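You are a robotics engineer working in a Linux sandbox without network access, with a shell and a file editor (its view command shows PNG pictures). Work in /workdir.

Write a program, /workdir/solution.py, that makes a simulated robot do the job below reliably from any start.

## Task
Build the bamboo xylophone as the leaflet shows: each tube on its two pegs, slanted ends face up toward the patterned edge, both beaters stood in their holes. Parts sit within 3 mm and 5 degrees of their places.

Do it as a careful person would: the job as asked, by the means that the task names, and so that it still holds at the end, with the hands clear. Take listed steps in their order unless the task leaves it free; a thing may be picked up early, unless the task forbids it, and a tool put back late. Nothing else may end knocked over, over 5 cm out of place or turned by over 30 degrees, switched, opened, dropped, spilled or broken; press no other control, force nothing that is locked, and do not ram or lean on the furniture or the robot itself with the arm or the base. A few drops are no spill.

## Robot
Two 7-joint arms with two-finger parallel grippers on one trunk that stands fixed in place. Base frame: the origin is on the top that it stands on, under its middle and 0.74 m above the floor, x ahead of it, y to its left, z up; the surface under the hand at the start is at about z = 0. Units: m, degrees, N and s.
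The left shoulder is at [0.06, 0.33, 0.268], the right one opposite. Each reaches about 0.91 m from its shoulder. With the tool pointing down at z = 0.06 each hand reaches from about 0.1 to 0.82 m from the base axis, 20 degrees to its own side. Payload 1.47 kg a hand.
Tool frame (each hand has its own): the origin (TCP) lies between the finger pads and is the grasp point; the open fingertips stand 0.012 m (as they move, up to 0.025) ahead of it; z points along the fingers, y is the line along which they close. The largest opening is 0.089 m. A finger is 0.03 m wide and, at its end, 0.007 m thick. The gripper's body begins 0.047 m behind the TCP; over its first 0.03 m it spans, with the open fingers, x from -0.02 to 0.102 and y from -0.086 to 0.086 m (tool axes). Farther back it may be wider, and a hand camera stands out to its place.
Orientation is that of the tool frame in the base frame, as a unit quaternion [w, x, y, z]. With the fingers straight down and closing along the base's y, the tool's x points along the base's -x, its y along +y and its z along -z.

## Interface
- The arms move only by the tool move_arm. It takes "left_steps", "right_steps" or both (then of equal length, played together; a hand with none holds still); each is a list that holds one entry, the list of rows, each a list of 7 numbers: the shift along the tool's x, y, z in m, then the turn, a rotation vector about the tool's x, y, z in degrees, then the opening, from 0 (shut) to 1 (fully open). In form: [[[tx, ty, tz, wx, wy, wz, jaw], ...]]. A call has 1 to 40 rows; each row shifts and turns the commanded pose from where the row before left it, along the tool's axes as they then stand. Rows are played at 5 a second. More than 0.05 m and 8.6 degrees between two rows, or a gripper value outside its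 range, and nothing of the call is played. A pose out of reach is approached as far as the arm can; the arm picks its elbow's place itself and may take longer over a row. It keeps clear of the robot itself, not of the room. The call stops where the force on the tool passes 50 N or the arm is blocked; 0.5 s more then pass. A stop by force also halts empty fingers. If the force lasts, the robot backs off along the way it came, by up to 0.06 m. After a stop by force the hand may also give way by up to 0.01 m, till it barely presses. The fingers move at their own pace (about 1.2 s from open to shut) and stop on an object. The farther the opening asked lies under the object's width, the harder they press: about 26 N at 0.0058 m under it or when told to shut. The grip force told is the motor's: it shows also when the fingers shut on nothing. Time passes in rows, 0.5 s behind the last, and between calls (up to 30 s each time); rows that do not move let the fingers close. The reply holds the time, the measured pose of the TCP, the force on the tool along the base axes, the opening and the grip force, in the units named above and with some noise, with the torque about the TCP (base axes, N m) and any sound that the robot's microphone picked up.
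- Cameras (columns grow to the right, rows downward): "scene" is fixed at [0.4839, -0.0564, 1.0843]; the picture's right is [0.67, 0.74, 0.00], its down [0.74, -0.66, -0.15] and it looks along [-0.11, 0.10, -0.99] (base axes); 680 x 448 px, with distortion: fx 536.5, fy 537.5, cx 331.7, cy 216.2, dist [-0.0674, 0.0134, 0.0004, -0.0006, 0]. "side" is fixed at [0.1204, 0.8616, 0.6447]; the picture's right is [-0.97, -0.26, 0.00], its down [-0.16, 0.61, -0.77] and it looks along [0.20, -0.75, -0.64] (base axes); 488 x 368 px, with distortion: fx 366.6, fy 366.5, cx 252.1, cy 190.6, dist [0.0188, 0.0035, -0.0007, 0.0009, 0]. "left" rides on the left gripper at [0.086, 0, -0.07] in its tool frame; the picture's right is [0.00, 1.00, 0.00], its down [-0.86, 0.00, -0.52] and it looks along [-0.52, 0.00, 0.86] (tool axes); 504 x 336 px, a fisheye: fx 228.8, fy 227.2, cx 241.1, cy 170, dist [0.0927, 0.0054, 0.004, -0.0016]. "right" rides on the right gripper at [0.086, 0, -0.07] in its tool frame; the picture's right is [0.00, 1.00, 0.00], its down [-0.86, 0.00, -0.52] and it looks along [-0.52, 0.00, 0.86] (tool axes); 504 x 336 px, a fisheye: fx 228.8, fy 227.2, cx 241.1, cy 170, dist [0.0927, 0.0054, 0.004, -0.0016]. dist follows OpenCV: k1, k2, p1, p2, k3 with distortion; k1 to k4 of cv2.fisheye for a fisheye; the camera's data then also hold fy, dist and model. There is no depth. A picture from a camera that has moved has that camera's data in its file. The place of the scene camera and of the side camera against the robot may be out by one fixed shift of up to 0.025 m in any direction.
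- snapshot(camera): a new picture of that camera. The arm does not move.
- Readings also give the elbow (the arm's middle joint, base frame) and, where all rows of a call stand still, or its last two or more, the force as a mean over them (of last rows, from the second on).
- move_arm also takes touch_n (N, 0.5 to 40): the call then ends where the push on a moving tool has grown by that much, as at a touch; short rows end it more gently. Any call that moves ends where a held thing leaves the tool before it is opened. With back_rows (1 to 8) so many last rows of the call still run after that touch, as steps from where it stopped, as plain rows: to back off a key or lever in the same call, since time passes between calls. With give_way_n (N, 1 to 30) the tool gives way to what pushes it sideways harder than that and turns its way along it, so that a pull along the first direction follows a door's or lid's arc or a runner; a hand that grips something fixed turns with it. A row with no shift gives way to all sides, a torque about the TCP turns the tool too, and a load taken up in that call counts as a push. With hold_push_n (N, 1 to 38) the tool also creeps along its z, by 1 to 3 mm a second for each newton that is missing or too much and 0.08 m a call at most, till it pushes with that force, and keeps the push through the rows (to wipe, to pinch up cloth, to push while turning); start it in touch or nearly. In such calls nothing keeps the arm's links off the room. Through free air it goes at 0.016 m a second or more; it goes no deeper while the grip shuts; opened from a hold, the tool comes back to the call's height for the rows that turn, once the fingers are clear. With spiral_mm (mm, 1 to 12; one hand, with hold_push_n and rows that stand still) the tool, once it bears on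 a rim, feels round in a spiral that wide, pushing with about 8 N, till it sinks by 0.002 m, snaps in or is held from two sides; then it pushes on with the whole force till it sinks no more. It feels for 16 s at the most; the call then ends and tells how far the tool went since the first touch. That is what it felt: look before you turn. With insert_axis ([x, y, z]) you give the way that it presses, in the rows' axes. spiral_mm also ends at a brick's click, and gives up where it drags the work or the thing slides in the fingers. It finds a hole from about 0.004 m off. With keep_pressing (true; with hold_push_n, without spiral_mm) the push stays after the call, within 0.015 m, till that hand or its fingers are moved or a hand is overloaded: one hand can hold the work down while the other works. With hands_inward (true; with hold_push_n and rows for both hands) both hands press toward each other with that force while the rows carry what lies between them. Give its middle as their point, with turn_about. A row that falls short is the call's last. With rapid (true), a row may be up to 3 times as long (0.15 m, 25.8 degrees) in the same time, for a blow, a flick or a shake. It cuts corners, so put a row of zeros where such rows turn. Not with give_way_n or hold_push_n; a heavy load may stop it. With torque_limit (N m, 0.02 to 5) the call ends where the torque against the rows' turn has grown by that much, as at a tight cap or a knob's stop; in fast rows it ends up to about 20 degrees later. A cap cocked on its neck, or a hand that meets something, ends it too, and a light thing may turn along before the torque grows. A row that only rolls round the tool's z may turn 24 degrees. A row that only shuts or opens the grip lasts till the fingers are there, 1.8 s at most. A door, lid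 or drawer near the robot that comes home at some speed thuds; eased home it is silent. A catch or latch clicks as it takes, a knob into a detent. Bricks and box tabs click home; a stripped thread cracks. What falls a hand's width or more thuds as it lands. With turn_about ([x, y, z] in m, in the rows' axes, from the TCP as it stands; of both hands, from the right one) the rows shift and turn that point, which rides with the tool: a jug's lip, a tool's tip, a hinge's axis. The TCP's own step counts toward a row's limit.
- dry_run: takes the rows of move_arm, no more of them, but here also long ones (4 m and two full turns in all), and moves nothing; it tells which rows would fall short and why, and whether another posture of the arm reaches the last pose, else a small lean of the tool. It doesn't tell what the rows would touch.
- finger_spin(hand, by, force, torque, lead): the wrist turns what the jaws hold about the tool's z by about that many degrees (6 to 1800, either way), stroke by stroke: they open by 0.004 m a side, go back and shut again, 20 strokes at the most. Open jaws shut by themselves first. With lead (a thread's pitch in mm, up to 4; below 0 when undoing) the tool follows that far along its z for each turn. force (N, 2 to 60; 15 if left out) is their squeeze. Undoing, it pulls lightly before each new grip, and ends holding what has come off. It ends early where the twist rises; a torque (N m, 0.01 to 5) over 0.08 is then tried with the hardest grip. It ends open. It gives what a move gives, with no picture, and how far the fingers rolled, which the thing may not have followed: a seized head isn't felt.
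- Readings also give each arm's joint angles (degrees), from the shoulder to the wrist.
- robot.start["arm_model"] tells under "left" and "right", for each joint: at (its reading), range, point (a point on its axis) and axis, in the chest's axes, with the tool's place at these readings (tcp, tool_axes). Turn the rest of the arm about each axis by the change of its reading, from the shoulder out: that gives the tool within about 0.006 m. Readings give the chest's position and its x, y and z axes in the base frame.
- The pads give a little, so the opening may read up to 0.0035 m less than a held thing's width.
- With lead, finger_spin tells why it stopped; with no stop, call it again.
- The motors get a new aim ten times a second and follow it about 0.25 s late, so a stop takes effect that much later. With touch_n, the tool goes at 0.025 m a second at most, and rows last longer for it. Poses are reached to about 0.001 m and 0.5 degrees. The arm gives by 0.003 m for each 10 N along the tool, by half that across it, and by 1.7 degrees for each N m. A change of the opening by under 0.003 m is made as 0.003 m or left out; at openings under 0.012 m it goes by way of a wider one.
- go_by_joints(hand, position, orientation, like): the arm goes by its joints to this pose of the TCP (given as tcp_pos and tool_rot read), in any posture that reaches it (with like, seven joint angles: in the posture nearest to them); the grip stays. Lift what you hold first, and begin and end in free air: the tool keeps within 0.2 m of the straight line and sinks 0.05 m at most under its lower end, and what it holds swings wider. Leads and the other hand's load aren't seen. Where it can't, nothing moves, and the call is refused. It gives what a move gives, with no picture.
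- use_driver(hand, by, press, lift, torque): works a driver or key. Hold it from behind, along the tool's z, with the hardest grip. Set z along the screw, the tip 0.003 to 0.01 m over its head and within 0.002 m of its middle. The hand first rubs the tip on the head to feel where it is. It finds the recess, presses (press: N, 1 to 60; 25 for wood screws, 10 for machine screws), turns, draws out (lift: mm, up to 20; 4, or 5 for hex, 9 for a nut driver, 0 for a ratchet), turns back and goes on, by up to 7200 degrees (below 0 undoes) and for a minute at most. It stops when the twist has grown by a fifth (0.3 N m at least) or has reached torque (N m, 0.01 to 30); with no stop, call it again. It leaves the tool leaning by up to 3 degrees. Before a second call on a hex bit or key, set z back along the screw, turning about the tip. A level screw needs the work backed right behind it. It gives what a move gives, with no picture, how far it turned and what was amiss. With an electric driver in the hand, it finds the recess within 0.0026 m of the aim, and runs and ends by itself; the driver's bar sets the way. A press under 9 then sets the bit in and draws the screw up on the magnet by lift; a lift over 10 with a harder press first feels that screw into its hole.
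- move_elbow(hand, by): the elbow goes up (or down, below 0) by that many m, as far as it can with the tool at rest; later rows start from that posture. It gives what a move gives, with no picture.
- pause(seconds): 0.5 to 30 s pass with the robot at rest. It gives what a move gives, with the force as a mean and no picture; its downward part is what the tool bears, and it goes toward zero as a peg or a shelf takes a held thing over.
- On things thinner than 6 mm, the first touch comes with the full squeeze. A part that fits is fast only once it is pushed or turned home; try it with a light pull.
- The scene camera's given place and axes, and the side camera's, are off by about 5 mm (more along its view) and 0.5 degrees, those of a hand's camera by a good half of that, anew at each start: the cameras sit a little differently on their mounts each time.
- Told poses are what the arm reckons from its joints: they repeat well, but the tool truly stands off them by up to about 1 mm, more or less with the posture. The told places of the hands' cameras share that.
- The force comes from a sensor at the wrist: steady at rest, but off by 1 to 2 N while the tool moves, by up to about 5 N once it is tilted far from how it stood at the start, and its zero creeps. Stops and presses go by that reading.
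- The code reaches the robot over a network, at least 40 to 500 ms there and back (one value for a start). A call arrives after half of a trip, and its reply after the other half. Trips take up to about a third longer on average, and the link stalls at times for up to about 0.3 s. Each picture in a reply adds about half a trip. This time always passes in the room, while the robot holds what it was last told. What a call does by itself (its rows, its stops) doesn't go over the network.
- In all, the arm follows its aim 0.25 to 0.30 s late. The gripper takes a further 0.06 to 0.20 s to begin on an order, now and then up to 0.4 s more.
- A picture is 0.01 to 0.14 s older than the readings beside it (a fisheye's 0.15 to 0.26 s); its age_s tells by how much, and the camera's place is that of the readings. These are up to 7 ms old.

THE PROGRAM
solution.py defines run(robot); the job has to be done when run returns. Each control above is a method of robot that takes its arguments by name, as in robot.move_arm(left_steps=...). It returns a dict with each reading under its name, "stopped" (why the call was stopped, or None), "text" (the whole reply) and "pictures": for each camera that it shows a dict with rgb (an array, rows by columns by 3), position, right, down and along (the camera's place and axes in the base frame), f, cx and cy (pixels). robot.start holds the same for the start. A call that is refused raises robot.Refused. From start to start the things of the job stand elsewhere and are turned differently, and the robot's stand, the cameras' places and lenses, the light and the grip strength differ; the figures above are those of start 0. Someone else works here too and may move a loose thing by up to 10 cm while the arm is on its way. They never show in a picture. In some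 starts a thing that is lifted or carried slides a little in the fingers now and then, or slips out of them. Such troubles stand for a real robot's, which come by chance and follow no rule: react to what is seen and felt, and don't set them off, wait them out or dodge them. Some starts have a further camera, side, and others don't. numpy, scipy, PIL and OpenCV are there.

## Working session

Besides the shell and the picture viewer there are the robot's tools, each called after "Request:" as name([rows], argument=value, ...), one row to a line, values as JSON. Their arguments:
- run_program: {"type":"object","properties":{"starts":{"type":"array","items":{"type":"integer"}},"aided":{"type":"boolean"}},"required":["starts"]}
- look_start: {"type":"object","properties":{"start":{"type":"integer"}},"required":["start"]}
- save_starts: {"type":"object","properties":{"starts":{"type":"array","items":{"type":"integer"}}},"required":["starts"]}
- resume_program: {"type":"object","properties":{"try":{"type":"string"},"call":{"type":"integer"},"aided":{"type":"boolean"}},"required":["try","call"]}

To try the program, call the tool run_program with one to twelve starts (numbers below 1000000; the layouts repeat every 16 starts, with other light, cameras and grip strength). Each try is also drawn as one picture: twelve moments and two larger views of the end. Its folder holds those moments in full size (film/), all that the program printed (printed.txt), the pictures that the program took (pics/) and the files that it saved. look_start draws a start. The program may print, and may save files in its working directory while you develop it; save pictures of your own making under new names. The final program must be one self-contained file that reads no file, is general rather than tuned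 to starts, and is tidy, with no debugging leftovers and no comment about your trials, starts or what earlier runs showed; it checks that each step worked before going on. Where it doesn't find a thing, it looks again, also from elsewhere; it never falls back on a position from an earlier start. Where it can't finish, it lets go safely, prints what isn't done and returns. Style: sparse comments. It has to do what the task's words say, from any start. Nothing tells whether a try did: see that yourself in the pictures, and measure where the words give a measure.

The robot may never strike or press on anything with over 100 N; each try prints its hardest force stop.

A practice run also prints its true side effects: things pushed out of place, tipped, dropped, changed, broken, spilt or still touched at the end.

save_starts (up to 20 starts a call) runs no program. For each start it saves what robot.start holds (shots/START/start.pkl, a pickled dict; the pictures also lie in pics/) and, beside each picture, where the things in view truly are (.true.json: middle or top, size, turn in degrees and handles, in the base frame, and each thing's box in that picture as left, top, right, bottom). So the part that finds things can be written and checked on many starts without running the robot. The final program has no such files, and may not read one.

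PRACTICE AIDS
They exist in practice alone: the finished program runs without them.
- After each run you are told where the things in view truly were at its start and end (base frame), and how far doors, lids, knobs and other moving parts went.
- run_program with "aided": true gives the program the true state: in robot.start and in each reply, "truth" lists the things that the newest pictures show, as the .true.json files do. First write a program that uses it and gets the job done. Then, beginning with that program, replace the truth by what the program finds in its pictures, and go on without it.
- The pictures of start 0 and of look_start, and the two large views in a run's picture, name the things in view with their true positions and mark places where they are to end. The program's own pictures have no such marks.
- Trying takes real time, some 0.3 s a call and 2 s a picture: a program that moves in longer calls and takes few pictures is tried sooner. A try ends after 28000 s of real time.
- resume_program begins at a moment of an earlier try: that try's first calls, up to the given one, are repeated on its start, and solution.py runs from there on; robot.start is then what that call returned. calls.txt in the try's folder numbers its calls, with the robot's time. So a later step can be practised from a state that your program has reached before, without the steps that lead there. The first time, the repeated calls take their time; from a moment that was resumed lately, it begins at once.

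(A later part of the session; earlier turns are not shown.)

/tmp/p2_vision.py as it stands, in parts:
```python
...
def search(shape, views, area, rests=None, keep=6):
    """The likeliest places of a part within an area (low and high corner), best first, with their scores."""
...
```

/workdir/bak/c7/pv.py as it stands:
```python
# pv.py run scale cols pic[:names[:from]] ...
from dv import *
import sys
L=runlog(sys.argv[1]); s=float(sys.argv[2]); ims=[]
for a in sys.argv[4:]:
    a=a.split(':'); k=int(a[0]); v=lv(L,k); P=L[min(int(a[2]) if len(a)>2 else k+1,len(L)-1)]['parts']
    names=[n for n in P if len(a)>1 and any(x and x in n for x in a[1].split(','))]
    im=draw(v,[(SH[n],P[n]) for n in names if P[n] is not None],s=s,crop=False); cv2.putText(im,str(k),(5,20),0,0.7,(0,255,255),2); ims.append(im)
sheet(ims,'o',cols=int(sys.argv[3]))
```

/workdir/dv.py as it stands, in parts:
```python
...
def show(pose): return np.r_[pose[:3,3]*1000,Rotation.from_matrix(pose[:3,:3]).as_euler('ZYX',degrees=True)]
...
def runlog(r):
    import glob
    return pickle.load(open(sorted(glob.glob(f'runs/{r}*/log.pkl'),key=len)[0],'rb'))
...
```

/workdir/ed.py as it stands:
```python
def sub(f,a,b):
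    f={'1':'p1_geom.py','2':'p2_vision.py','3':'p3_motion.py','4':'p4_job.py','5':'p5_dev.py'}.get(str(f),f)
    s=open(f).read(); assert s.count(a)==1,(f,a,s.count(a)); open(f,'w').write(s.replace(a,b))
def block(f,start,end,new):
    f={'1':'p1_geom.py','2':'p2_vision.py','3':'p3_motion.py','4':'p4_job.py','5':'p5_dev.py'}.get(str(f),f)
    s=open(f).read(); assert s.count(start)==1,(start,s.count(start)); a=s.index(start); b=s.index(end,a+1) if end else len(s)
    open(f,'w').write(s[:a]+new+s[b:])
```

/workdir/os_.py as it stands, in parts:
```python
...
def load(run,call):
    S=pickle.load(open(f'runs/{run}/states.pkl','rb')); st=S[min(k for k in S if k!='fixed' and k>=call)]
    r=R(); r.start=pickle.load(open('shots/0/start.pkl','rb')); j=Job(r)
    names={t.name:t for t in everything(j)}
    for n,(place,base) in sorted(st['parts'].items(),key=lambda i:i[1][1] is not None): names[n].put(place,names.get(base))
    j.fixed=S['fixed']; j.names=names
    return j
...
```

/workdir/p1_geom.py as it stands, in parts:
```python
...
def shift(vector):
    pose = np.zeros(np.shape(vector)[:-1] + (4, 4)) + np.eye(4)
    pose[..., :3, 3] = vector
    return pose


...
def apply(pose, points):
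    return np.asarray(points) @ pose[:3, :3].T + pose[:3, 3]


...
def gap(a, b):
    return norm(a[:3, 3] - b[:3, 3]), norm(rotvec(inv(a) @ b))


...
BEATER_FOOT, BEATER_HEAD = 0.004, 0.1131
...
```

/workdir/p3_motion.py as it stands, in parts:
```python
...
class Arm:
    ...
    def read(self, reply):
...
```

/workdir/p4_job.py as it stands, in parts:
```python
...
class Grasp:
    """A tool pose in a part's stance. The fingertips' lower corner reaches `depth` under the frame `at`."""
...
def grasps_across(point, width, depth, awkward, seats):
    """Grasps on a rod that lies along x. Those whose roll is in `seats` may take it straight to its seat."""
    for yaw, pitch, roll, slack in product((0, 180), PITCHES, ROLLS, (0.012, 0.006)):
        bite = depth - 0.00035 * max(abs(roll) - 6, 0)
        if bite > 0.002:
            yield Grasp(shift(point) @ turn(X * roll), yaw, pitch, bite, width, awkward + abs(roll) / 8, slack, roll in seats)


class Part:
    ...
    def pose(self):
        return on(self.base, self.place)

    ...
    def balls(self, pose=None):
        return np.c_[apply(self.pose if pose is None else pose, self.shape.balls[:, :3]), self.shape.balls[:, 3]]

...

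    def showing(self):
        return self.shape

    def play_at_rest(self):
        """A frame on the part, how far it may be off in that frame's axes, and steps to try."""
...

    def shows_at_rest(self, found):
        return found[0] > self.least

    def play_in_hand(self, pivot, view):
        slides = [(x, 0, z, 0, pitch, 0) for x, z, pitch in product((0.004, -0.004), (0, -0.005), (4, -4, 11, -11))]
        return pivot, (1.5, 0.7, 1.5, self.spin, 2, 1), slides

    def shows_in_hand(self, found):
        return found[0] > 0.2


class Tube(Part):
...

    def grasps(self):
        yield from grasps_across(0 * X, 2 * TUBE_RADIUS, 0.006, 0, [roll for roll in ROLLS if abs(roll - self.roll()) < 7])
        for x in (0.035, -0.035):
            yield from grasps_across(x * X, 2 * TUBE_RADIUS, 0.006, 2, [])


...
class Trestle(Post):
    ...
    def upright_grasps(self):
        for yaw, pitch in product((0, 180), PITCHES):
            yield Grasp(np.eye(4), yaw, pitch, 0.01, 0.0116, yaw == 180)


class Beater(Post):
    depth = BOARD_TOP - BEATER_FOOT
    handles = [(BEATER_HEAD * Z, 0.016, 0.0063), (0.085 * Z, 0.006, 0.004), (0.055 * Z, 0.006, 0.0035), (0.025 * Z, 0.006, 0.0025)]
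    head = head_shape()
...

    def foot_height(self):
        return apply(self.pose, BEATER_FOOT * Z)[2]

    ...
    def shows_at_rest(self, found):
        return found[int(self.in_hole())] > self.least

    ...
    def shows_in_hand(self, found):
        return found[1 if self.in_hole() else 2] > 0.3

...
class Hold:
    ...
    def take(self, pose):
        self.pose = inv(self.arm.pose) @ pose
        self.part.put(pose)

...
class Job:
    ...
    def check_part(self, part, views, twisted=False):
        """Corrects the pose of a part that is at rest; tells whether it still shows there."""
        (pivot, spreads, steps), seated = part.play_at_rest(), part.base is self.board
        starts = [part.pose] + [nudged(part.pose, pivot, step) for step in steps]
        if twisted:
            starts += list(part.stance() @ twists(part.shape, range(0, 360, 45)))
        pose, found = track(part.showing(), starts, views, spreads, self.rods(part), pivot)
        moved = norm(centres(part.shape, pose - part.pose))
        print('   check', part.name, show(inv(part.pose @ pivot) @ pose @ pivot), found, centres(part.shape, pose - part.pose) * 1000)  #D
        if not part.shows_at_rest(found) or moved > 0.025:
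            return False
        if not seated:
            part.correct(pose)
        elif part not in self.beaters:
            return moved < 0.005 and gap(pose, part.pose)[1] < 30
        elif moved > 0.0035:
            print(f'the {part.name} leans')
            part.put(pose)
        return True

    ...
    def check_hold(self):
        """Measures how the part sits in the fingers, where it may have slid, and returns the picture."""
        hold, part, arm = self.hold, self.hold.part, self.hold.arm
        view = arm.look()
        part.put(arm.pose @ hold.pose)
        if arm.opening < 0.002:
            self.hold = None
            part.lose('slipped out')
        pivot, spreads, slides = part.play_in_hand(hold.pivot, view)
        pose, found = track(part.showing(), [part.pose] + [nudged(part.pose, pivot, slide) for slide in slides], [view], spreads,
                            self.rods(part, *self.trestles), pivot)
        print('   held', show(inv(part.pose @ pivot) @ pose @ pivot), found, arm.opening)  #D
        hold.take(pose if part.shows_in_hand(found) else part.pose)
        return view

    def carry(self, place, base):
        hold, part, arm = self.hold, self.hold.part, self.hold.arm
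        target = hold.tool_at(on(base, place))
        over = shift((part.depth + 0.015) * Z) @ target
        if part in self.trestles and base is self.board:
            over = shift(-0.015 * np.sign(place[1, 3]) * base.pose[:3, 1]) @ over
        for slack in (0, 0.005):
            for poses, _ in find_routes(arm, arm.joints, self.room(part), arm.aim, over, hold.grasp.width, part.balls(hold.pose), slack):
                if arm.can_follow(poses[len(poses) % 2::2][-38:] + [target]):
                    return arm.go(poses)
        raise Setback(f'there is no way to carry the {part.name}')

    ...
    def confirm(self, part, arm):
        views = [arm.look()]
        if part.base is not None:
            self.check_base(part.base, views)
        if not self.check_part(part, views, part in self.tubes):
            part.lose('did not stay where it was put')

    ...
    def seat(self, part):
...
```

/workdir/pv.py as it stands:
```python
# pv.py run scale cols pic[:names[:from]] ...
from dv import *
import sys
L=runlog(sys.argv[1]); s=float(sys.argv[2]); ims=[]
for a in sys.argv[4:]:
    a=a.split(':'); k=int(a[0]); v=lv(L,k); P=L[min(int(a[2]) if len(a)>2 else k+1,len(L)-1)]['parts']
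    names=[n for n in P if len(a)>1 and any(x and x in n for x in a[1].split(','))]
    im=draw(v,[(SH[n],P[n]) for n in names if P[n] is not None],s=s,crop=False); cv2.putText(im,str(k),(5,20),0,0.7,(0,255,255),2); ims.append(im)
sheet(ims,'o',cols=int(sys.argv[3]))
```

View /workdir/runs/045_start84/film.png

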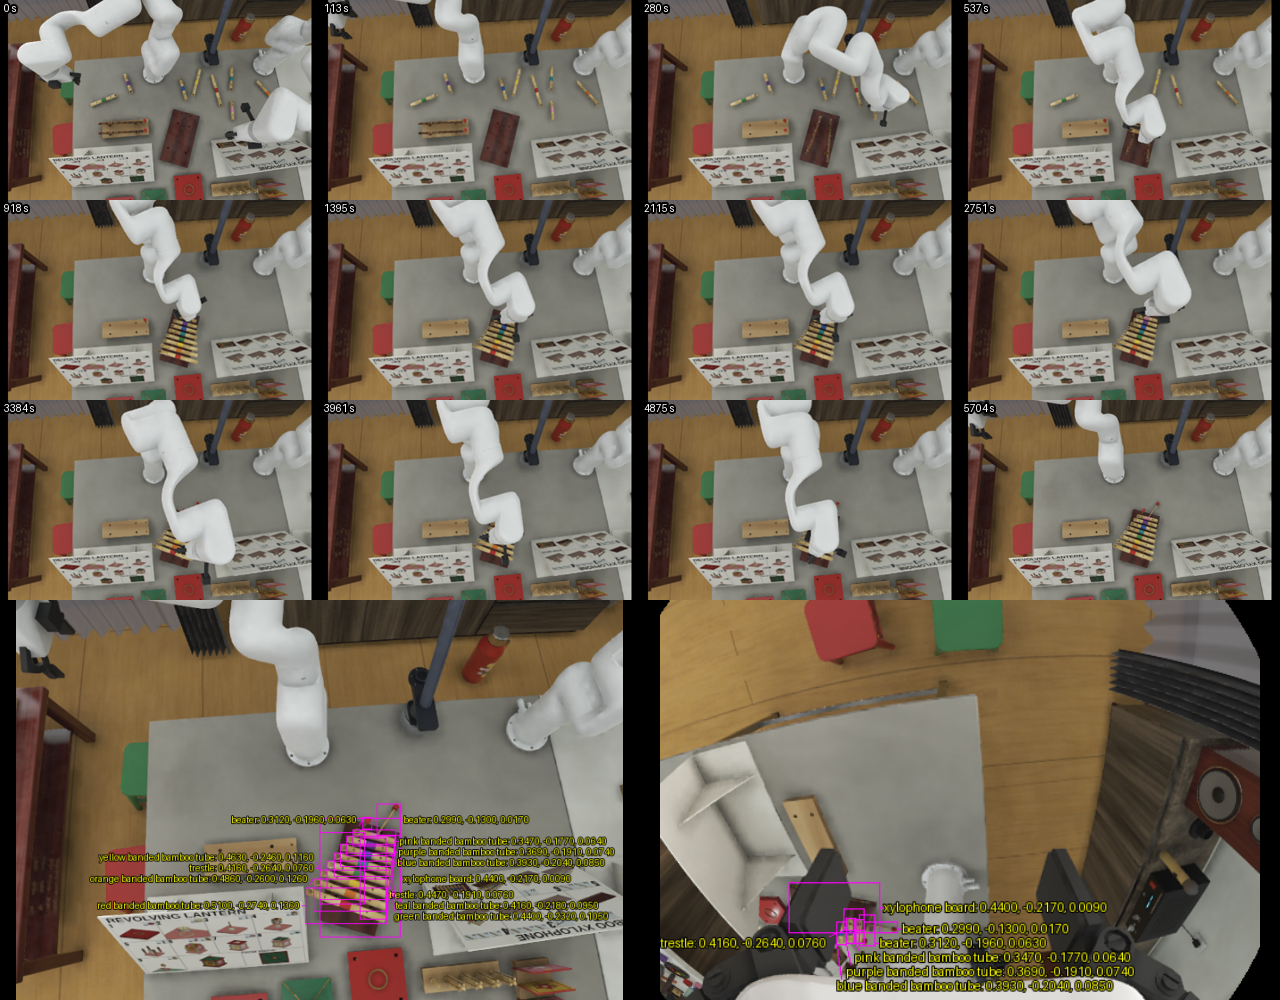

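```bash
cd /workdir && python3 pv.py 045_start84 1.5 2 130:beater 131:beater 132:beater 133:beater; cat > e57.py <<'EOF'
from dv import *
M=pickle.load(open('runs/045_start84/moves.pkl','rb')); L=runlog('045_start84')
t=L[131]['aim']
k=[i for i,m in enumerate(M) if np.allclose(m[1],t)][0]
for m in M[k-4:k+4]: print(m[0],show(m[1]),show(m[2]),show(m[3]),m[4] and m[4][:60],m[5])
EOF
python3 e57.py; sed -n 612,625p runs/045_start84/calls.txt; cat e55.py
```

```text
right [ 344.37 -392.98  161.28   90.62    0.23  179.68] [ 344.3  -393.17  146.28   90.62    0.14  179.62] [ 344.   -393.5   146.2    90.4     0.    179.84] None {'touch_n': 5}
right [ 344.3  -393.17  146.28   90.62    0.14  179.62] [ 344.4  -393.17  131.28   90.62    0.14  179.62] [ 344.   -393.5   131.3    90.4     0.    179.84] None {'touch_n': 4}
right [ 344.4  -393.17  131.28   90.62    0.14  179.62] [ 344.28 -393.17  149.28   90.62    0.14  179.62] [ 344.6  -393.5   148.8    90.4     0.08  179.76] None {}
right [ 344.28 -393.17  149.28   90.62    0.14  179.62] [ 344.17 -393.17  166.28   90.62    0.14  179.62] [ 344.1  -393.1   165.7    90.4     0.08  179.92] None {}
right [ 344.17 -393.17  166.28   90.62    0.14  179.62] [ 326.06 -149.03  159.21  158.9    10.31  177.22] [ 326.5  -148.6   164.8   159.34   10.72  178.04] None {}
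right [ 326.5  -148.6   164.8   159.34   10.72  178.04] [ 334.65 -150.67  154.34  159.13   -4.47  176.62] [ 330.3  -147.4   165.5   159.16    6.17  176.76] stopped in row 3 (right hand): the force on the tool changed {'touch_n': 5}
right [ 330.3  -147.4   165.5   159.16    6.17  176.76] [ 330.3  -147.4     0.    159.16    6.17  176.76] [ 330.2  -148.4   111.6   158.94    6.16  176.75] stopped in row 15 (right hand): the force on the tool change {'touch_n': 3}
right [ 330.2  -148.4   111.6   158.94    6.16  176.75] [ 329.2  -151.03  161.52  158.94    6.16  176.75] [ 329.4  -150.8   162.    158.94    6.18  176.87] None {}
612 1028.0 s pause
613 1028.2 s snapshot
614 1029.0 s dry_run
615 1033.4 s move_arm
616 1034.7 s pause
617 1035.0 s snapshot
618 1036.8 s move_arm
619 1038.1 s pause
620 1038.3 s snapshot
621 1043.2 s move_arm
622 1044.6 s move_arm
623 1046.6 s move_arm
624 1046.9 s dry_run
625 1049.3 s move_arm
exec(open('os_.py').read())
run=sys.argv[1]; call=int(sys.argv[2]); name=sys.argv[3]
j=load(run,call); S=pickle.load(open(f'runs/{run}/states.pkl','rb')); st=S[call]
k=int(st['hold']['arm']=='left'); arm=j.arms[k]; arm.aim=st['arms'][k][1]; arm.mount=st['arms'][k][0]; part=j.names[name]; hp=st['hold']['pose']; w=st['hold']['grasp']['width']
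print(show(arm.aim), show(hp), show(part.pose), show(j.board.pose), show(j.stand.pose))
qs=arm.postures(arm.aim); print(qs[0])
room=j.room(part); load_=part.balls(hp)
print('start clearance', room.clearance(arm.aim,w,load_), room.clearance(arm.aim,w))
for place in j.free_seats(part,j.board):
    target=j.board.pose@place@inv(hp); over=shift((part.depth+0.015)*Z)@target
    r=next(find_routes(arm,qs[0],room,arm.aim,over,w,load_,0.005),None)
    print(show(over), 'over %.4f target %.4f'%(room.clearance(over,w,load_), room.clearance(target,w)), part in j.beaters and j.hidden(part,j.board.pose@place,target@arm.mount), r and (max(p[2,3] for p in r[0]), r[1]))
if len(sys.argv)>4:
    start,end,joints,opening,load=arm.aim,over,qs[0],w,load_
    for joints in qs[[0,10,30,60]]:
      least = np.clip(min(room.clearance(pose, opening, load) for pose in (start, end)) - 0.001, -0.002, 0.001)
      a, b = start[:3, 3], end[:3, 3]
      levels = np.unique(np.r_[a[2], b[2], np.arange(min(a[2], b[2]) + 0.025, 0.42, 0.025)])
      swing = wrap(heading(end) - heading(start)); aside = unit(np.cross(b - a, Z)); print(joints)
      for detour, yaw in product((0, 0.07, -0.07, 0.15, -0.15), (swing, swing - 360 * np.sign(swing))):
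        lean = rotvec(inv(turn(Z * yaw) @ start) @ end)
        count = int(max((norm(b - a) + 2 * abs(detour)) / 0.025, abs(yaw) / 10, norm(lean) / 8)) + 1
        track = [shift((a + t * (b - a) + np.sin(np.pi * t) * detour * aside) * (1, 1, 0)) @ turn(Z * yaw * t) @ shift(-a) @ start @ turn(t * lean) for t in np.linspace(0, 1, count + 1)]
        if arm.follow(joints, [shift((a[2] + k / count * (b - a)[2]) * Z) @ pose for k, pose in enumerate(track)], NO_ROOM) is None: print(detour,yaw,'no follow'); continue
        margins = np.minimum(least + 0.006 * np.minimum(np.arange(count + 1), np.arange(count, -1, -1)), 0.014)
        C=np.array([[room.clearance(shift(z * Z) @ pose, opening, load) for z in levels] for pose in track]); free=C>=margins[:,None]
        poses = [shift(levels[level] * Z) @ track[k] for k, level in lowest_way(free, levels, *np.searchsorted(levels, (a[2], b[2])))]
        print(detour,yaw,len(poses),poses and max(p[2,3] for p in poses), poses and arm.follow(joints,poses,room), poses and arm.follow(joints,poses,NO_ROOM), (C[-4:,np.searchsorted(levels,b[2])]*1000).round(1))
```

View /workdir/v/o.png

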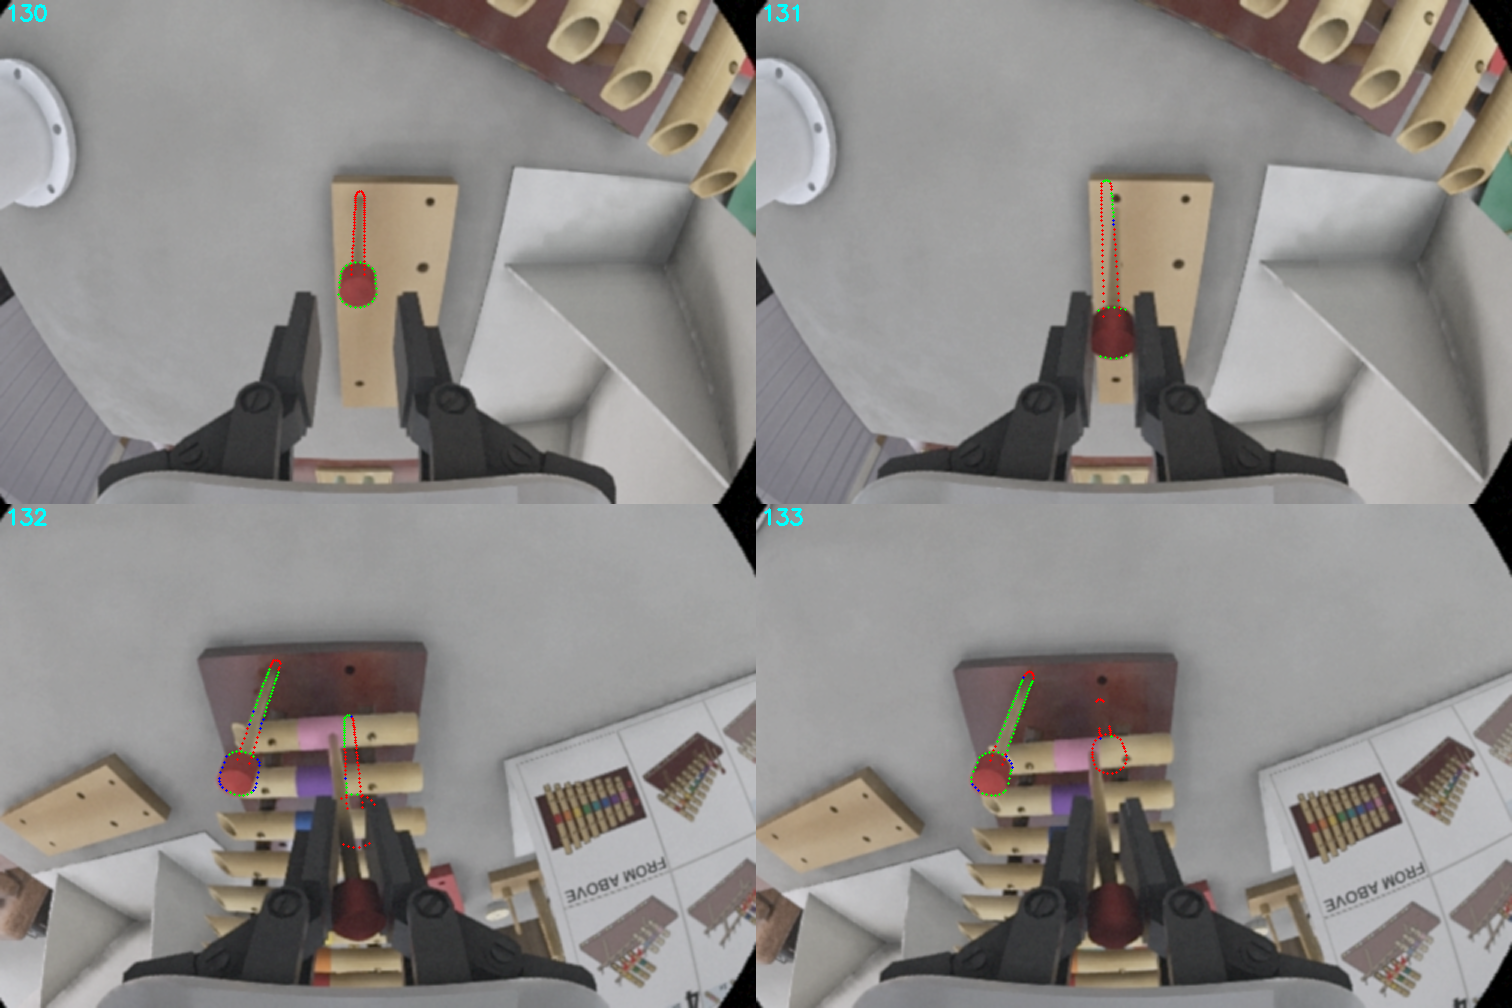

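```bash
cd /workdir && for r in 71 76 106; do grep -B7 -A1 "did not stay" runs/045_start$r/dev.txt | sed 's/\[pic \([0-9]*\) c\([0-9]*\) t=[0-9]*\]/p\1c\2/g' | cut -c1-170; echo; done; cat > e58.py <<'EOF'
import re,glob,numpy as np
np.set_printoptions(precision=2,suppress=True,linewidth=170)
rows=[]
for f in sorted(glob.glob('runs/039*/dev.txt')+glob.glob('runs/04[035]*/dev.txt')):
    cur=None;seq=[]
    for line in open(f):
        if line.startswith('=='):
            if len(seq)>=3: rows.append((f[5:16],seq))
            cur='beater' in line; seq=[]
        m=re.search(r'held \[([^\]]*)\] \[([^\]]*)\]',line)
        if cur and m: seq.append(np.r_[np.array(m.group(1).split(),float),np.array(m.group(2).split(),float)])
    if len(seq)>=3: rows.append((f[5:16],seq))
print(len(rows))
for n,s in rows:
    if abs(s[0][4])>1.5 and s[0][8]>0.3 or abs(s[1][4])>3 or abs(s[2][4])>3: print(n,*[ (round(x[3],1),round(x[4],1),x[6:]) for x in s[:3]])
A=np.array([s[1] for n,s in rows]); B=np.array([s[2] for n,s in rows])
for M in (A,B): print(np.percentile(M[:,6],[0,2,5,10,50]),np.percentile(M[:,8],[0,2,5,10,50]))
EOF
python3 e58.py | sed 's/np.float64//g; s/array//g'
```

```text
   align [ 0.36 -0.29 27.39  0.14  0.12 -0.41]
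   down 0.0 0.0 [ 0.82  0.66 -0.41] [-0.5  0.1  1.4] stopped in row 21 (right hand): the force on the tool changed by as much as was 
   p63c265   held [ 0.1  -0.02  0.    0.   -0.23  0.1 ] [0.84 0.83 0.86] 0.0181
   is at [ 0.39 -0.01 -0.51  0.14 -0.01  0.09]
   p64c269   base board 3 [ 0.13  0.11 -0.32  0.02  0.04  0.02] [0.81 0.72 0.71]
   base board 0 [ 0.05 -0.13 -0.18  0.05  0.01 -0.02] [0.94 0.91 0.  ]
   check pink tube [ -0.24   0.04   0.21 179.95  -0.19  -0.82] [0.87 0.75 0.27] [-0.07 -0.24  0.21]
the pink tube did not stay where it was put; looking again
   p65c275   p66c278   p67c281   p68c284   p69c288   p70c291   p71c294   p72c297   base board 2 [-0.03  0.31 -0.28 -0.05  0.01  0.01] [0.73 0.31 0.64]

   align [-0.04  0.1  26.26 -0.29 -0.03 -0.17]
   down 0.0 0.0 [-0.44 -0.55 -0.44] [-0.3  0.3  0.4] stopped in row 20 (right hand): the force on the tool changed by as much as was 
   p53c242   held [-0.02  0.08  0.08  0.09 -0.03  0.24] [0.84 0.89 0.81] 0.0178
   is at [-0.42  0.6  -0.36 -0.2  -0.06  0.07]
   p54c246   base board 5 [ 0.03 -0.11 -0.2  -0.05  0.   -0.01] [0.79 0.6  0.67]
   base board 0 [ 0.32 -0.17 -0.46 -0.12 -0.02 -0.09] [0.94 0.   0.  ]
   check blue tube [  -0.61   -0.12    0.46 -179.95   -0.22    0.52] [0.88 0.77 0.22] [ 0.29 -0.56  0.46]
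the blue tube did not stay where it was put; looking again
   p55c252   p56c255   p57c258   p58c263   p59c266   p60c269   base board 4 [-0.5   0.29 -0.13  0.15  0.05  0.02] [0.72 0.31 0.64]

   align [ 0.78 -0.39 25.99 -0.04  0.02  0.01]
   down 0.0 0.0 [-0.07  0.51 -0.11] [-0.1  0.   1. ] stopped in row 21 (left hand): the force on the tool changed by as much as was a
   p80c367   held [-0.06 -0.    0.13 -0.04  0.07 -0.01] [0.82 0.91 0.84] 0.018
   is at [ 0.45  0.03  0.02 -0.08  0.08  0.01]
   p81c371   base board 8 [ 0.21 -0.16 -0.14  0.01 -0.    0.03] [0.84 0.6  0.52]
   base board 0 [ 0.75 -1.32 -0.89  0.13 -0.01 -0.03] [0.85 0.   0.  ]
   check yellow tube [ -0.55   0.04   0.95 179.98  -0.82 179.88] [0.93 0.82 0.26] [ 0.01 -0.55  0.95]
the yellow tube did not stay where it was put; looking again
   p82c378   p83c381   p84c384   p85c389   p86c392   p87c395   base board 7 [ 0.36 -0.44 -0.6   0.05 -0.01 -0.05] [0.75 0.4  0.65]

161
039_start39 ((0.2), (-6.3), ([0.84, 0.75, 0.44])) ((0.0), (5.3), ([0.87, 0.8 , 0.67])) ((0.1), (0.0), ([0.87, 0.8 , 0.67]))
039_start39 ((-0.5), (2.5), ([0.71, 0.71, 0.38])) ((-0.0), (-2.1), ([0.82, 0.79, 0.62])) ((0.0), (0.0), ([0.87, 0.79, 0.62]))
039_start40 ((0.2), (2.3), ([0.75, 0.81, 0.33])) ((-0.0), (-0.0), ([0.75, 0.81, 0.33])) ((0.1), (1.7), ([0.75, 0.81, 0.44]))
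039_start40 ((-0.1), (2.0), ([0.65, 0.8 , 0.38])) ((-0.2), (-1.9), ([0.71, 0.8 , 0.62])) ((-0.0), (-0.1), ([0.73, 0.8 , 0.62]))
039_start41 ((0.1), (1.8), ([0.69, 0.8 , 0.44])) ((0.2), (-1.8), ([0.76, 0.8 , 0.67])) ((-0.1), (0.2), ([0.75, 0.47, 0.67]))
039_start41 ((0.2), (1.9), ([0.55, 0.79, 0.38])) ((-0.2), (-2.0), ([0.87, 0.5 , 0.62])) ((-0.0), (-0.1), ([0.87, 0.57, 0.62]))
039_start42 ((-0.2), (1.8), ([0.78, 0.79, 0.44])) ((-0.0), (-2.3), ([0.87, 0.79, 0.67])) ((0.0), (-0.0), ([0.87, 0.79, 0.67]))
039_start44 ((-0.2), (1.8), ([0.76, 0.73, 0.33])) ((-0.1), (-2.3), ([0.84, 0.8 , 0.67])) ((-0.0), (0.4), ([0.87, 0.8 , 0.67]))
039_start44 ((-0.0), (3.1), ([0.65, 0.8 , 0.44])) ((-0.0), (-2.6), ([0.56, 0.8 , 0.67])) ((-0.0), (-0.3), ([0.69, 0.8 , 0.67]))
039_start45 ((0.1), (2.7), ([0.31, 0.8 , 0.38])) ((0.1), (-1.6), ([0.75, 0.79, 0.62])) ((-0.0), (-0.2), ([0.75, 0.79, 0.62]))
039_start45 ((-0.3), (3.2), ([0.73, 0.79, 0.38])) ((-0.2), (-2.3), ([0.87, 0.53, 0.62])) ((-0.1), (-0.2), ([0.87, 0.67, 0.62]))
039_start47 ((0.0), (2.0), ([0.67, 0.8 , 0.33])) ((0.1), (-1.6), ([0.85, 0.73, 0.67])) ((0.0), (0.0), ([0.87, 0.8 , 0.67]))
039_start47 ((-0.4), (1.6), ([0.55, 0.79, 0.33])) ((0.0), (-2.6), ([0.85, 0.43, 0.67])) ((-0.2), (0.1), ([0.73, 0.64, 0.56]))
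039_start48 ((0.2), (2.5), ([0.55, 0.8 , 0.38])) ((0.2), (-2.0), ([0.84, 0.8 , 0.67])) ((-0.1), (0.0), ([0.84, 0.8 , 0.67]))
039_start50 ((-0.3), (1.8), ([0.76, 0.8 , 0.33])) ((0.1), (-2.1), ([0.84, 0.8 , 0.67])) ((-0.0), (0.0), ([0.84, 0.8 , 0.67]))
040_start40 ((-0.4), (1.8), ([0.64, 0.81, 0.33])) ((0.0), (-2.3), ([0.87, 0.81, 0.67])) ((-0.0), (-0.3), ([0.87, 0.81, 0.67]))
040_start40 ((-0.3), (2.9), ([0.76, 0.81, 0.44])) ((-0.0), (-0.0), ([0.76, 0.81, 0.44])) ((-0.1), (1.4), ([0.76, 0.81, 0.33]))
040_start40 ((0.0), (2.1), ([0.64, 0.8 , 0.38])) ((0.0), (-0.0), ([0.64, 0.8 , 0.38])) ((-0.1), (1.7), ([0.69, 0.8 , 0.38]))
040_start40 ((-0.0), (4.2), ([0.  , 0.75, 0.67])) ((-0.1), (-0.1), ([0.  , 0.81, 0.67])) ((-0.0), (-0.2), ([0.  , 0.81, 0.67]))
040_start51 ((0.2), (2.8), ([0.76, 0.57, 0.44])) ((-0.1), (-2.0), ([0.85, 0.79, 0.67])) ((0.0), (-0.0), ([0.87, 0.79, 0.67]))
040_start52 ((0.4), (2.8), ([0.13, 0.8 , 0.38])) ((-0.5), (-2.1), ([0.87, 0.8 , 0.62])) ((0.0), (0.0), ([0.87, 0.8 , 0.62]))
040_start52 ((0.1), (2.8), ([0.69, 0.81, 0.44])) ((-0.2), (-2.7), ([0.87, 0.47, 0.56])) ((-0.1), (0.2), ([0.85, 0.53, 0.56]))
040_start53 ((-0.2), (-5.6), ([0.84, 0.8 , 0.44])) ((0.5), (5.3), ([0.84, 0.8 , 0.67])) ((-0.0), (-0.1), ([0.84, 0.79, 0.44]))
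040_start54 ((1.5), (2.1), ([0.13, 0.79, 0.33])) ((-1.8), (-2.6), ([0.58, 0.79, 0.67])) ((-0.0), (-0.1), ([0.71, 0.79, 0.67]))
040_start54 ((0.2), (1.7), ([0.56, 0.79, 0.33])) ((-0.2), (-2.4), ([0.62, 0.79, 0.67])) ((-0.0), (0.1), ([0.65, 0.71, 0.67]))
040_start55 ((-0.3), (2.2), ([0.71, 0.8 , 0.38])) ((-0.0), (-2.0), ([0.84, 0.8 , 0.62])) ((-0.0), (-0.0), ([0.85, 0.8 , 0.62]))
040_start55 ((-0.5), (2.4), ([0.69, 0.73, 0.38])) ((0.0), (-1.8), ([0.84, 0.8 , 0.62])) ((0.0), (0.0), ([0.85, 0.73, 0.62]))
040_start56 ((-0.1), (-7.4), ([0.87, 0.8 , 0.  ])) ((-0.4), (-5.2), ([0.87, 0.67, 0.56])) ((0.1), (1.9), ([0.85, 0.81, 0.44]))
040_start57 ((-0.3), (1.6), ([0.65, 0.8 , 0.44])) ((0.2), (-1.7), ([0.71, 0.8 , 0.67])) ((-0.1), (-0.0), ([0.71, 0.56, 0.67]))
040_start57 ((0.4), (1.9), ([0.53, 0.8 , 0.38])) ((-0.2), (-2.0), ([0.87, 0.47, 0.62])) ((0.0), (-0.1), ([0.87, 0.6 , 0.62]))
040_start58 ((0.1), (2.2), ([0.71, 0.8 , 0.38])) ((-0.1), (-2.4), ([0.78, 0.79, 0.62])) ((0.0), (-0.1), ([0.82, 0.79, 0.62]))
040_start59 ((0.2), (1.6), ([0.55, 0.79, 0.38])) ((-0.0), (-1.7), ([0.85, 0.79, 0.62])) ((-0.1), (0.0), ([0.84, 0.79, 0.62]))
040_start59 ((-0.2), (2.1), ([0.67, 0.79, 0.5 ])) ((-0.2), (-2.2), ([0.85, 0.53, 0.62])) ((-0.0), (-0.1), ([0.87, 0.67, 0.62]))
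040_start60 ((0.1), (2.0), ([0.67, 0.8 , 0.44])) ((-0.2), (-2.0), ([0.84, 0.8 , 0.67])) ((0.0), (0.1), ([0.84, 0.81, 0.67]))
040_start60 ((-0.1), (2.7), ([0.75, 0.81, 0.44])) ((-0.1), (-2.7), ([0.85, 0.5 , 0.67])) ((0.0), (-0.2), ([0.85, 0.62, 0.67]))
043_start62 ((-0.2), (2.3), ([0.4 , 0.8 , 0.38])) ((-0.2), (-1.9), ([0.76, 0.8 , 0.62])) ((-0.1), (0.2), ([0.78, 0.8 , 0.62]))
043_start62 ((-0.1), (1.9), ([0.69, 0.73, 0.38])) ((0.0), (-2.1), ([0.64, 0.8 , 0.62])) ((-0.1), (0.1), ([0.71, 0.8 , 0.62]))
043_start64 ((-0.3), (2.2), ([0.56, 0.79, 0.33])) ((0.1), (-2.0), ([0.84, 0.79, 0.67])) ((-0.0), (0.1), ([0.84, 0.79, 0.22]))
043_start64 ((-0.2), (2.1), ([0.55, 0.79, 0.33])) ((-0.1), (-2.1), ([0.84, 0.71, 0.67])) ((-0.0), (-0.1), ([0.85, 0.79, 0.44]))
043_start65 ((0.1), (2.0), ([0.76, 0.81, 0.44])) ((-0.2), (-2.4), ([0.85, 0.81, 0.67])) ((0.0), (0.2), ([0.85, 0.81, 0.67]))
043_start65 ((0.2), (2.0), ([0.51, 0.79, 0.38])) ((0.1), (-1.8), ([0.84, 0.79, 0.62])) ((-0.0), (0.0), ([0.84, 0.79, 0.62]))
043_start67 ((0.1), (3.5), ([0.71, 0.73, 0.38])) ((-0.1), (-2.8), ([0.62, 0.57, 0.5 ])) ((0.1), (-0.2), ([0.71, 0.8 , 0.62]))
043_start68 ((0.0), (2.6), ([0.56, 0.8 , 0.38])) ((-0.2), (-1.9), ([0.69, 0.8 , 0.62])) ((-0.0), (-0.1), ([0.75, 0.73, 0.62]))
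043_start68 ((-0.3), (2.0), ([0.55, 0.8 , 0.38])) ((-0.1), (-2.1), ([0.85, 0.8 , 0.62])) ((-0.0), (-0.2), ([0.87, 0.8 , 0.62]))
043_start69 ((-0.4), (2.2), ([0.67, 0.8 , 0.38])) ((-0.1), (-2.2), ([0.82, 0.8 , 0.62])) ((0.0), (-0.0), ([0.84, 0.8 , 0.5 ]))
043_start74 ((-0.2), (1.9), ([0.76, 0.75, 0.33])) ((-0.0), (-2.1), ([0.85, 0.81, 0.67])) ((0.0), (-0.4), ([0.85, 0.81, 0.67]))
043_start90 ((-0.2), (2.3), ([0.78, 0.8 , 0.33])) ((-0.2), (-2.4), ([0.85, 0.8 , 0.67])) ((0.0), (0.1), ([0.87, 0.8 , 0.67]))
043_start90 ((0.1), (2.7), ([0.58, 0.79, 0.33])) ((-0.1), (-2.1), ([0.84, 0.8 , 0.67])) ((-0.0), (-0.0), ([0.87, 0.8 , 0.67]))
045_start70 ((-0.2), (2.6), ([0.65, 0.8 , 0.33])) ((0.0), (-2.1), ([0.8 , 0.79, 0.67])) ((0.0), (0.1), ([0.8 , 0.79, 0.67]))
045_start71 ((0.3), (1.7), ([0.69, 0.8 , 0.33])) ((0.1), (-2.2), ([0.85, 0.8 , 0.67])) ((-0.1), (0.3), ([0.85, 0.8 , 0.67]))
045_start71 ((-0.4), (1.9), ([0.67, 0.73, 0.38])) ((0.1), (-2.3), ([0.85, 0.8 , 0.62])) ((0.0), (-0.0), ([0.87, 0.8 , 0.62]))
045_start73 ((-0.1), (1.9), ([0.11, 0.8 , 0.33])) ((0.5), (-1.7), ([0.58, 0.73, 0.67])) ((0.1), (0.0), ([0.67, 0.47, 0.67]))
045_start75 ((-0.4), (2.0), ([0.65, 0.8 , 0.33])) ((-0.0), (-2.0), ([0.73, 0.53, 0.67])) ((0.0), (-0.1), ([0.75, 0.73, 0.67]))
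045_start76 ((0.3), (2.4), ([0.69, 0.8 , 0.38])) ((-0.1), (-1.9), ([0.87, 0.8 , 0.62])) ((0.0), (-0.2), ([0.87, 0.8 , 0.62]))
045_start76 ((0.3), (2.2), ([0.75, 0.8 , 0.33])) ((-0.1), (-2.6), ([0.85, 0.47, 0.67])) ((0.0), (0.0), ([0.87, 0.53, 0.67]))
045_start77 ((0.1), (2.2), ([0.65, 0.8 , 0.33])) ((-0.3), (-2.0), ([0.75, 0.8 , 0.67])) ((0.0), (-0.2), ([0.78, 0.8 , 0.67]))
045_start78 ((0.3), (-13.3), ([0.33, 0.79, 0.38])) ((-0.4), (14.3), ([0.84, 0.8 , 0.62])) ((-0.2), (0.1), ([0.76, 0.8 , 0.62]))
045_start78 ((-0.3), (1.8), ([0.69, 0.64, 0.38])) ((-0.1), (-2.0), ([0.65, 0.8 , 0.62])) ((-0.1), (-0.2), ([0.67, 0.73, 0.62]))
045_start79 ((-0.0), (-8.4), ([0.87, 0.8 , 0.67])) ((-0.0), (8.3), ([0.85, 0.6 , 0.67])) ((0.0), (-0.1), ([0.85, 0.67, 0.67]))
045_start79 ((-0.2), (2.6), ([0.56, 0.8 , 0.38])) ((-0.1), (-2.2), ([0.85, 0.47, 0.62])) ((0.1), (-0.3), ([0.87, 0.67, 0.5 ]))
045_start81 ((0.2), (2.0), ([0.24, 0.79, 0.33])) ((-0.2), (-2.0), ([0.67, 0.79, 0.62])) ((-0.1), (-0.1), ([0.71, 0.8 , 0.62]))
045_start81 ((0.2), (2.8), ([0.69, 0.79, 0.38])) ((-0.2), (-2.8), ([0.75, 0.8 , 0.62])) ((-0.0), (-0.2), ([0.78, 0.8 , 0.62]))
045_start84 ((-2.1), (10.5), ([0.13, 0.8 , 0.44])) ((-0.5), (-14.8), ([0.25, 0.12, 0.44])) ((-1.2), (-4.0), ([0.32, 0.  , 0.44]))
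[0.   0.58 0.62 0.65 0.82] [0.33 0.44 0.5  0.56 0.62]
[0.   0.65 0.65 0.67 0.84] [0.   0.33 0.44 0.44 0.62]
```

```bash
cd /workdir && cat > e59.py <<'EOF'
import re,glob,numpy as np
np.set_printoptions(precision=2,suppress=True,linewidth=170)
conf=[];far=[]
for f in sorted(glob.glob('runs/03[5789]*/dev.txt')+glob.glob('runs/04[035]*/dev.txt')):
    if 'start84' in f: continue
    cur='';lines=open(f).read().split('\n');n=0
    for i,line in enumerate(lines):
        if line.startswith('=='): cur=line[3:12]; n=0
        m=re.search(r'held \[([^\]]*)\] \[([^\]]*)\]',line)
        if m:
            v=np.array(m.group(1).split(),float); n+=1
            if 'beater' not in cur and (abs(v[4])>2.5 or abs(v[0])>2.5 or abs(v[2])>2.5): print(f[5:16],cur,n,v,m.group(2))
        m=re.search(r'check (\w+ tube) \[([^\]]*)\] \[([^\]]*)\]',line)
        if m and any('is at' in l for l in lines[i-3:i]):
            v=np.array(m.group(2).split(),float)
            if abs(v[3])<90: conf.append(np.array(m.group(3).split(),float))
    for line in lines[-14:]:
        m=re.search(r'check (\w+ tube) \[([^\]]*)\] \[([^\]]*)\]',line)
        if m: far.append(np.array(m.group(3).split(),float))
for M in (conf,far):
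    M=np.array(M); print(len(M),np.percentile(M[:,0],[0,.5,1,5,50]),np.percentile(M[:,2],[0,.5,1,2,5,50]))
EOF
python3 e59.py
```

```text
035_start30 blue tube 2 [-0.34 -0.06 -3.62 -0.06  0.3   0.07] 0.82 0.91 0.88
035_start30 orange tu 4 [-0.72  0.01  1.81 -0.01 -7.75  0.15] 0.8  0.84 0.76
035_start35 green tub 1 [ 0.16  0.12 -3.75 -0.01  0.42  0.47] 0.93 0.91 0.93
037_start33 yellow tu 2 [ 0.13  0.17 -2.73  0.13  0.22  0.56] 0.79 0.89 0.63
038_start33 trestle 2 2 [ 0.21  0.15 -2.73  0.04  3.37  0.65] 0.73 0.47 0.63
038_start38 red tube  2 [ 0.1  -0.05 -2.52  0.05 -0.05 -0.41] 0.85 0.91 0.77
039_start43 red tube  2 [ 0.46  0.   -0.98 -0.24  3.81 -2.76] 0.9  0.84 0.71
039_start47 trestle 2 1 [  0.17  -0.14 -11.5   -0.18   0.15  -0.89] 0.64 0.55 0.75
039_start47 trestle 2 2 [ 0.28 -0.44 -3.13  2.67 -2.67  0.97] 0.66 0.56 0.74
039_start49 trestle 1 2 [ 0.29 -0.2  -2.46 -0.42  3.68 -0.47] 0.73 0.62 0.52
039_start50 trestle 1 2 [ 0.53  0.03 -3.6  -0.13  7.52  0.19] 0.8  0.71 0.81
039_start50 trestle 2 1 [ 0.3   0.05 -2.34 -0.23  3.95 -0.25] 0.75 0.54 0.81
040_start52 purple tu 1 [ 1.94  0.2   1.14 -0.4  -2.61  4.48] 0.31 0.53 0.62
040_start52 purple tu 2 [ 2.07 -1.41  1.56 -1.71 -3.93 -2.78] 0.35 0.84 0.48
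040_start52 purple tu 3 [-4.85  0.79 -1.64  1.32  6.72  6.09] 0.6 0.  0.9
040_start56 trestle 1 2 [ 0.16  0.02 -2.02 -0.14  3.76 -0.75] 0.66 0.62 0.44
040_start57 trestle 2 1 [  0.23   0.21 -16.14   0.07   0.03  -0.18] 0.67 0.57 0.67
040_start57 trestle 2 2 [ 0.51  0.07 -6.15 -0.3  -1.33  0.19] 0.66 0.78 0.67
040_start57 teal tube 2 [-0.24 -0.07 -1.59 -0.26  2.9   0.46] 0.4  0.79 0.93
040_start59 red tube  1 [ 0.77 -0.27 -1.19 -0.51  3.61 -1.06] 0.87 0.84 0.7 
043_start65 blue tube 1 [ 3.66 -0.23 -1.32 -0.04 -1.75  0.76] 0.59 0.74 0.48
043_start66 trestle 1 2 [ 0.17 -0.29 -2.29 -0.26  2.66 -0.67] 0.67 0.5  0.78
043_start66 trestle 2 3 [ 0.82  0.14 -3.14  0.05  1.63 -0.02] 0.72 0.41 0.5 
043_start66 red tube  1 [ 0.06  0.16 -4.39  0.06 -0.63  0.23] 0.94 0.91 0.82
043_start69 trestle 2 2 [-0.17 -0.2  -2.6  -0.44  3.29 -0.87] 0.73 0.55 0.61
043_start90 trestle 1 2 [-0.09 -0.   -1.56  0.07  3.16  0.63] 0.74 0.62 0.52
045_start71 trestle 2 2 [ 0.44 -0.02 -2.57 -0.37  7.12 -0.41] 0.68 0.53 0.39
045_start76 orange tu 2 [-0.02 -0.12 -2.55 -0.03 -0.36  0.31] 0.94 0.91 0.62
045_start80 purple tu 2 [-0.23 -0.1  -2.33 -0.1   3.81 -0.11] 0.9  0.91 0.93
565 [0.73 0.77 0.81 0.85 0.93] [0.36 0.36 0.36 0.46 0.55 0.82]
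468 [0.76 0.76 0.77 0.81 0.94] [0.56 0.61 0.64 0.65 0.68 0.8 ]
```

```bash
cd /workdir && cat > ed1.py <<'EOF'
from ed import *
sub(4, "            return moved < 0.005 and gap(pose, part.pose)[1] < 30\n", "            return moved < 0.005\n")
sub(4, "        if not self.check_part(part, views, part in self.tubes):", "        if not self.check_part(part, views, part in self.tubes and part.base is None):")
sub(4, '''    def grasps(self):
        yield from grasps_across(0 * X,''', '''    def shows_at_rest(self, found):
        """On its pegs, its ends have to show the right way round as well."""
        return found[0] > self.least and (self.base is None or found[2] > 0.3)

    def grasps(self):
        yield from grasps_across(0 * X,''')
sub(4, '''        hold.take(pose if part.shows_in_hand(found) else part.pose)
''', '''        # A beater's stick does not show against the bamboo stand.
        blends = part in self.beaters and norm((self.stand.balls()[:, :3] - apply(part.pose, BEATER_FOOT * Z))[:, :2], axis=1).min() < 0.025
        hold.take(pose if part.shows_in_hand(found) and not blends else part.pose)
''')
sub(4, '''        over = shift((part.depth + 0.015) * Z) @ target
        if part in self.trestles and base is self.board:
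            over = shift(-0.015 * np.sign(place[1, 3]) * base.pose[:3, 1]) @ over
''', '''        aside = base.pose[:3, :3] @ part.aside(place) if base is self.board else 0 * Z
        over = shift((part.depth + 0.015) * Z + aside) @ target
''')
sub(4, '''    def showing(self):
        return self.shape

''', '''    def aside(self, seat):
        """How far to the side of its seat a carry ends, in the board's axes."""
        return 0 * Z

    def showing(self):
        return self.shape

''')
sub(4, '''            yield Grasp(np.eye(4), yaw, pitch, 0.01, 0.0116, yaw == 180)
''', '''            yield Grasp(np.eye(4), yaw, pitch, 0.01, 0.0116, yaw == 180)

    def aside(self, seat):
        """It leaves its holes in view."""
        return -0.015 * np.sign(seat[1, 3]) * Y
''')
sub(4, '''    def foot_height(self):
''', '''    def aside(self, seat):
        """Its foot misses the first tube even if it has swung in the fingers."""
        return -0.01 * X

    def foot_height(self):
''')
EOF
python3 ed1.py && ./mk.sh && grep -n "aside" p4_job.py p3_motion.py; python3 e55.py 045_start84 613 "beater 2" | head -3
```

```text
p4_job.py:93:    def aside(self, seat):
p4_job.py:160:    def aside(self, seat):
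p4_job.py:174:    def aside(self, seat):
p4_job.py:621:        aside = base.pose[:3, :3] @ part.aside(place) if base is self.board else 0 * Z
p4_job.py:622:        over = shift((part.depth + 0.015) * Z + aside) @ target
p3_motion.py:228:    aside = unit(np.cross(b - a, Z))
p3_motion.py:233:        track = [shift((a + t * (b - a) + np.sin(np.pi * t) * detour * aside) * (1, 1, 0)) @ turn(Z * yaw * t) @ shift(-a) @ start @ turn(t * lean)
[ 344.17 -393.17  166.28   90.62    0.14  179.62] [   0.01    0.51  131.32  179.78    0.14 -179.78] [ 345.29 -393.48   -0.01  -89.38   -0.14    0.38] [ 439.05 -217.25   -0.02  -20.56   -0.01   -0.  ] [ 370.42 -504.68   -0.02  -89.38    0.      0.  ]
[ -12.33  -32.37   -0.17  157.02   -0.17   54.94 -103.  ]
start clearance 0.02447089425519706 0.07849773934847379
```

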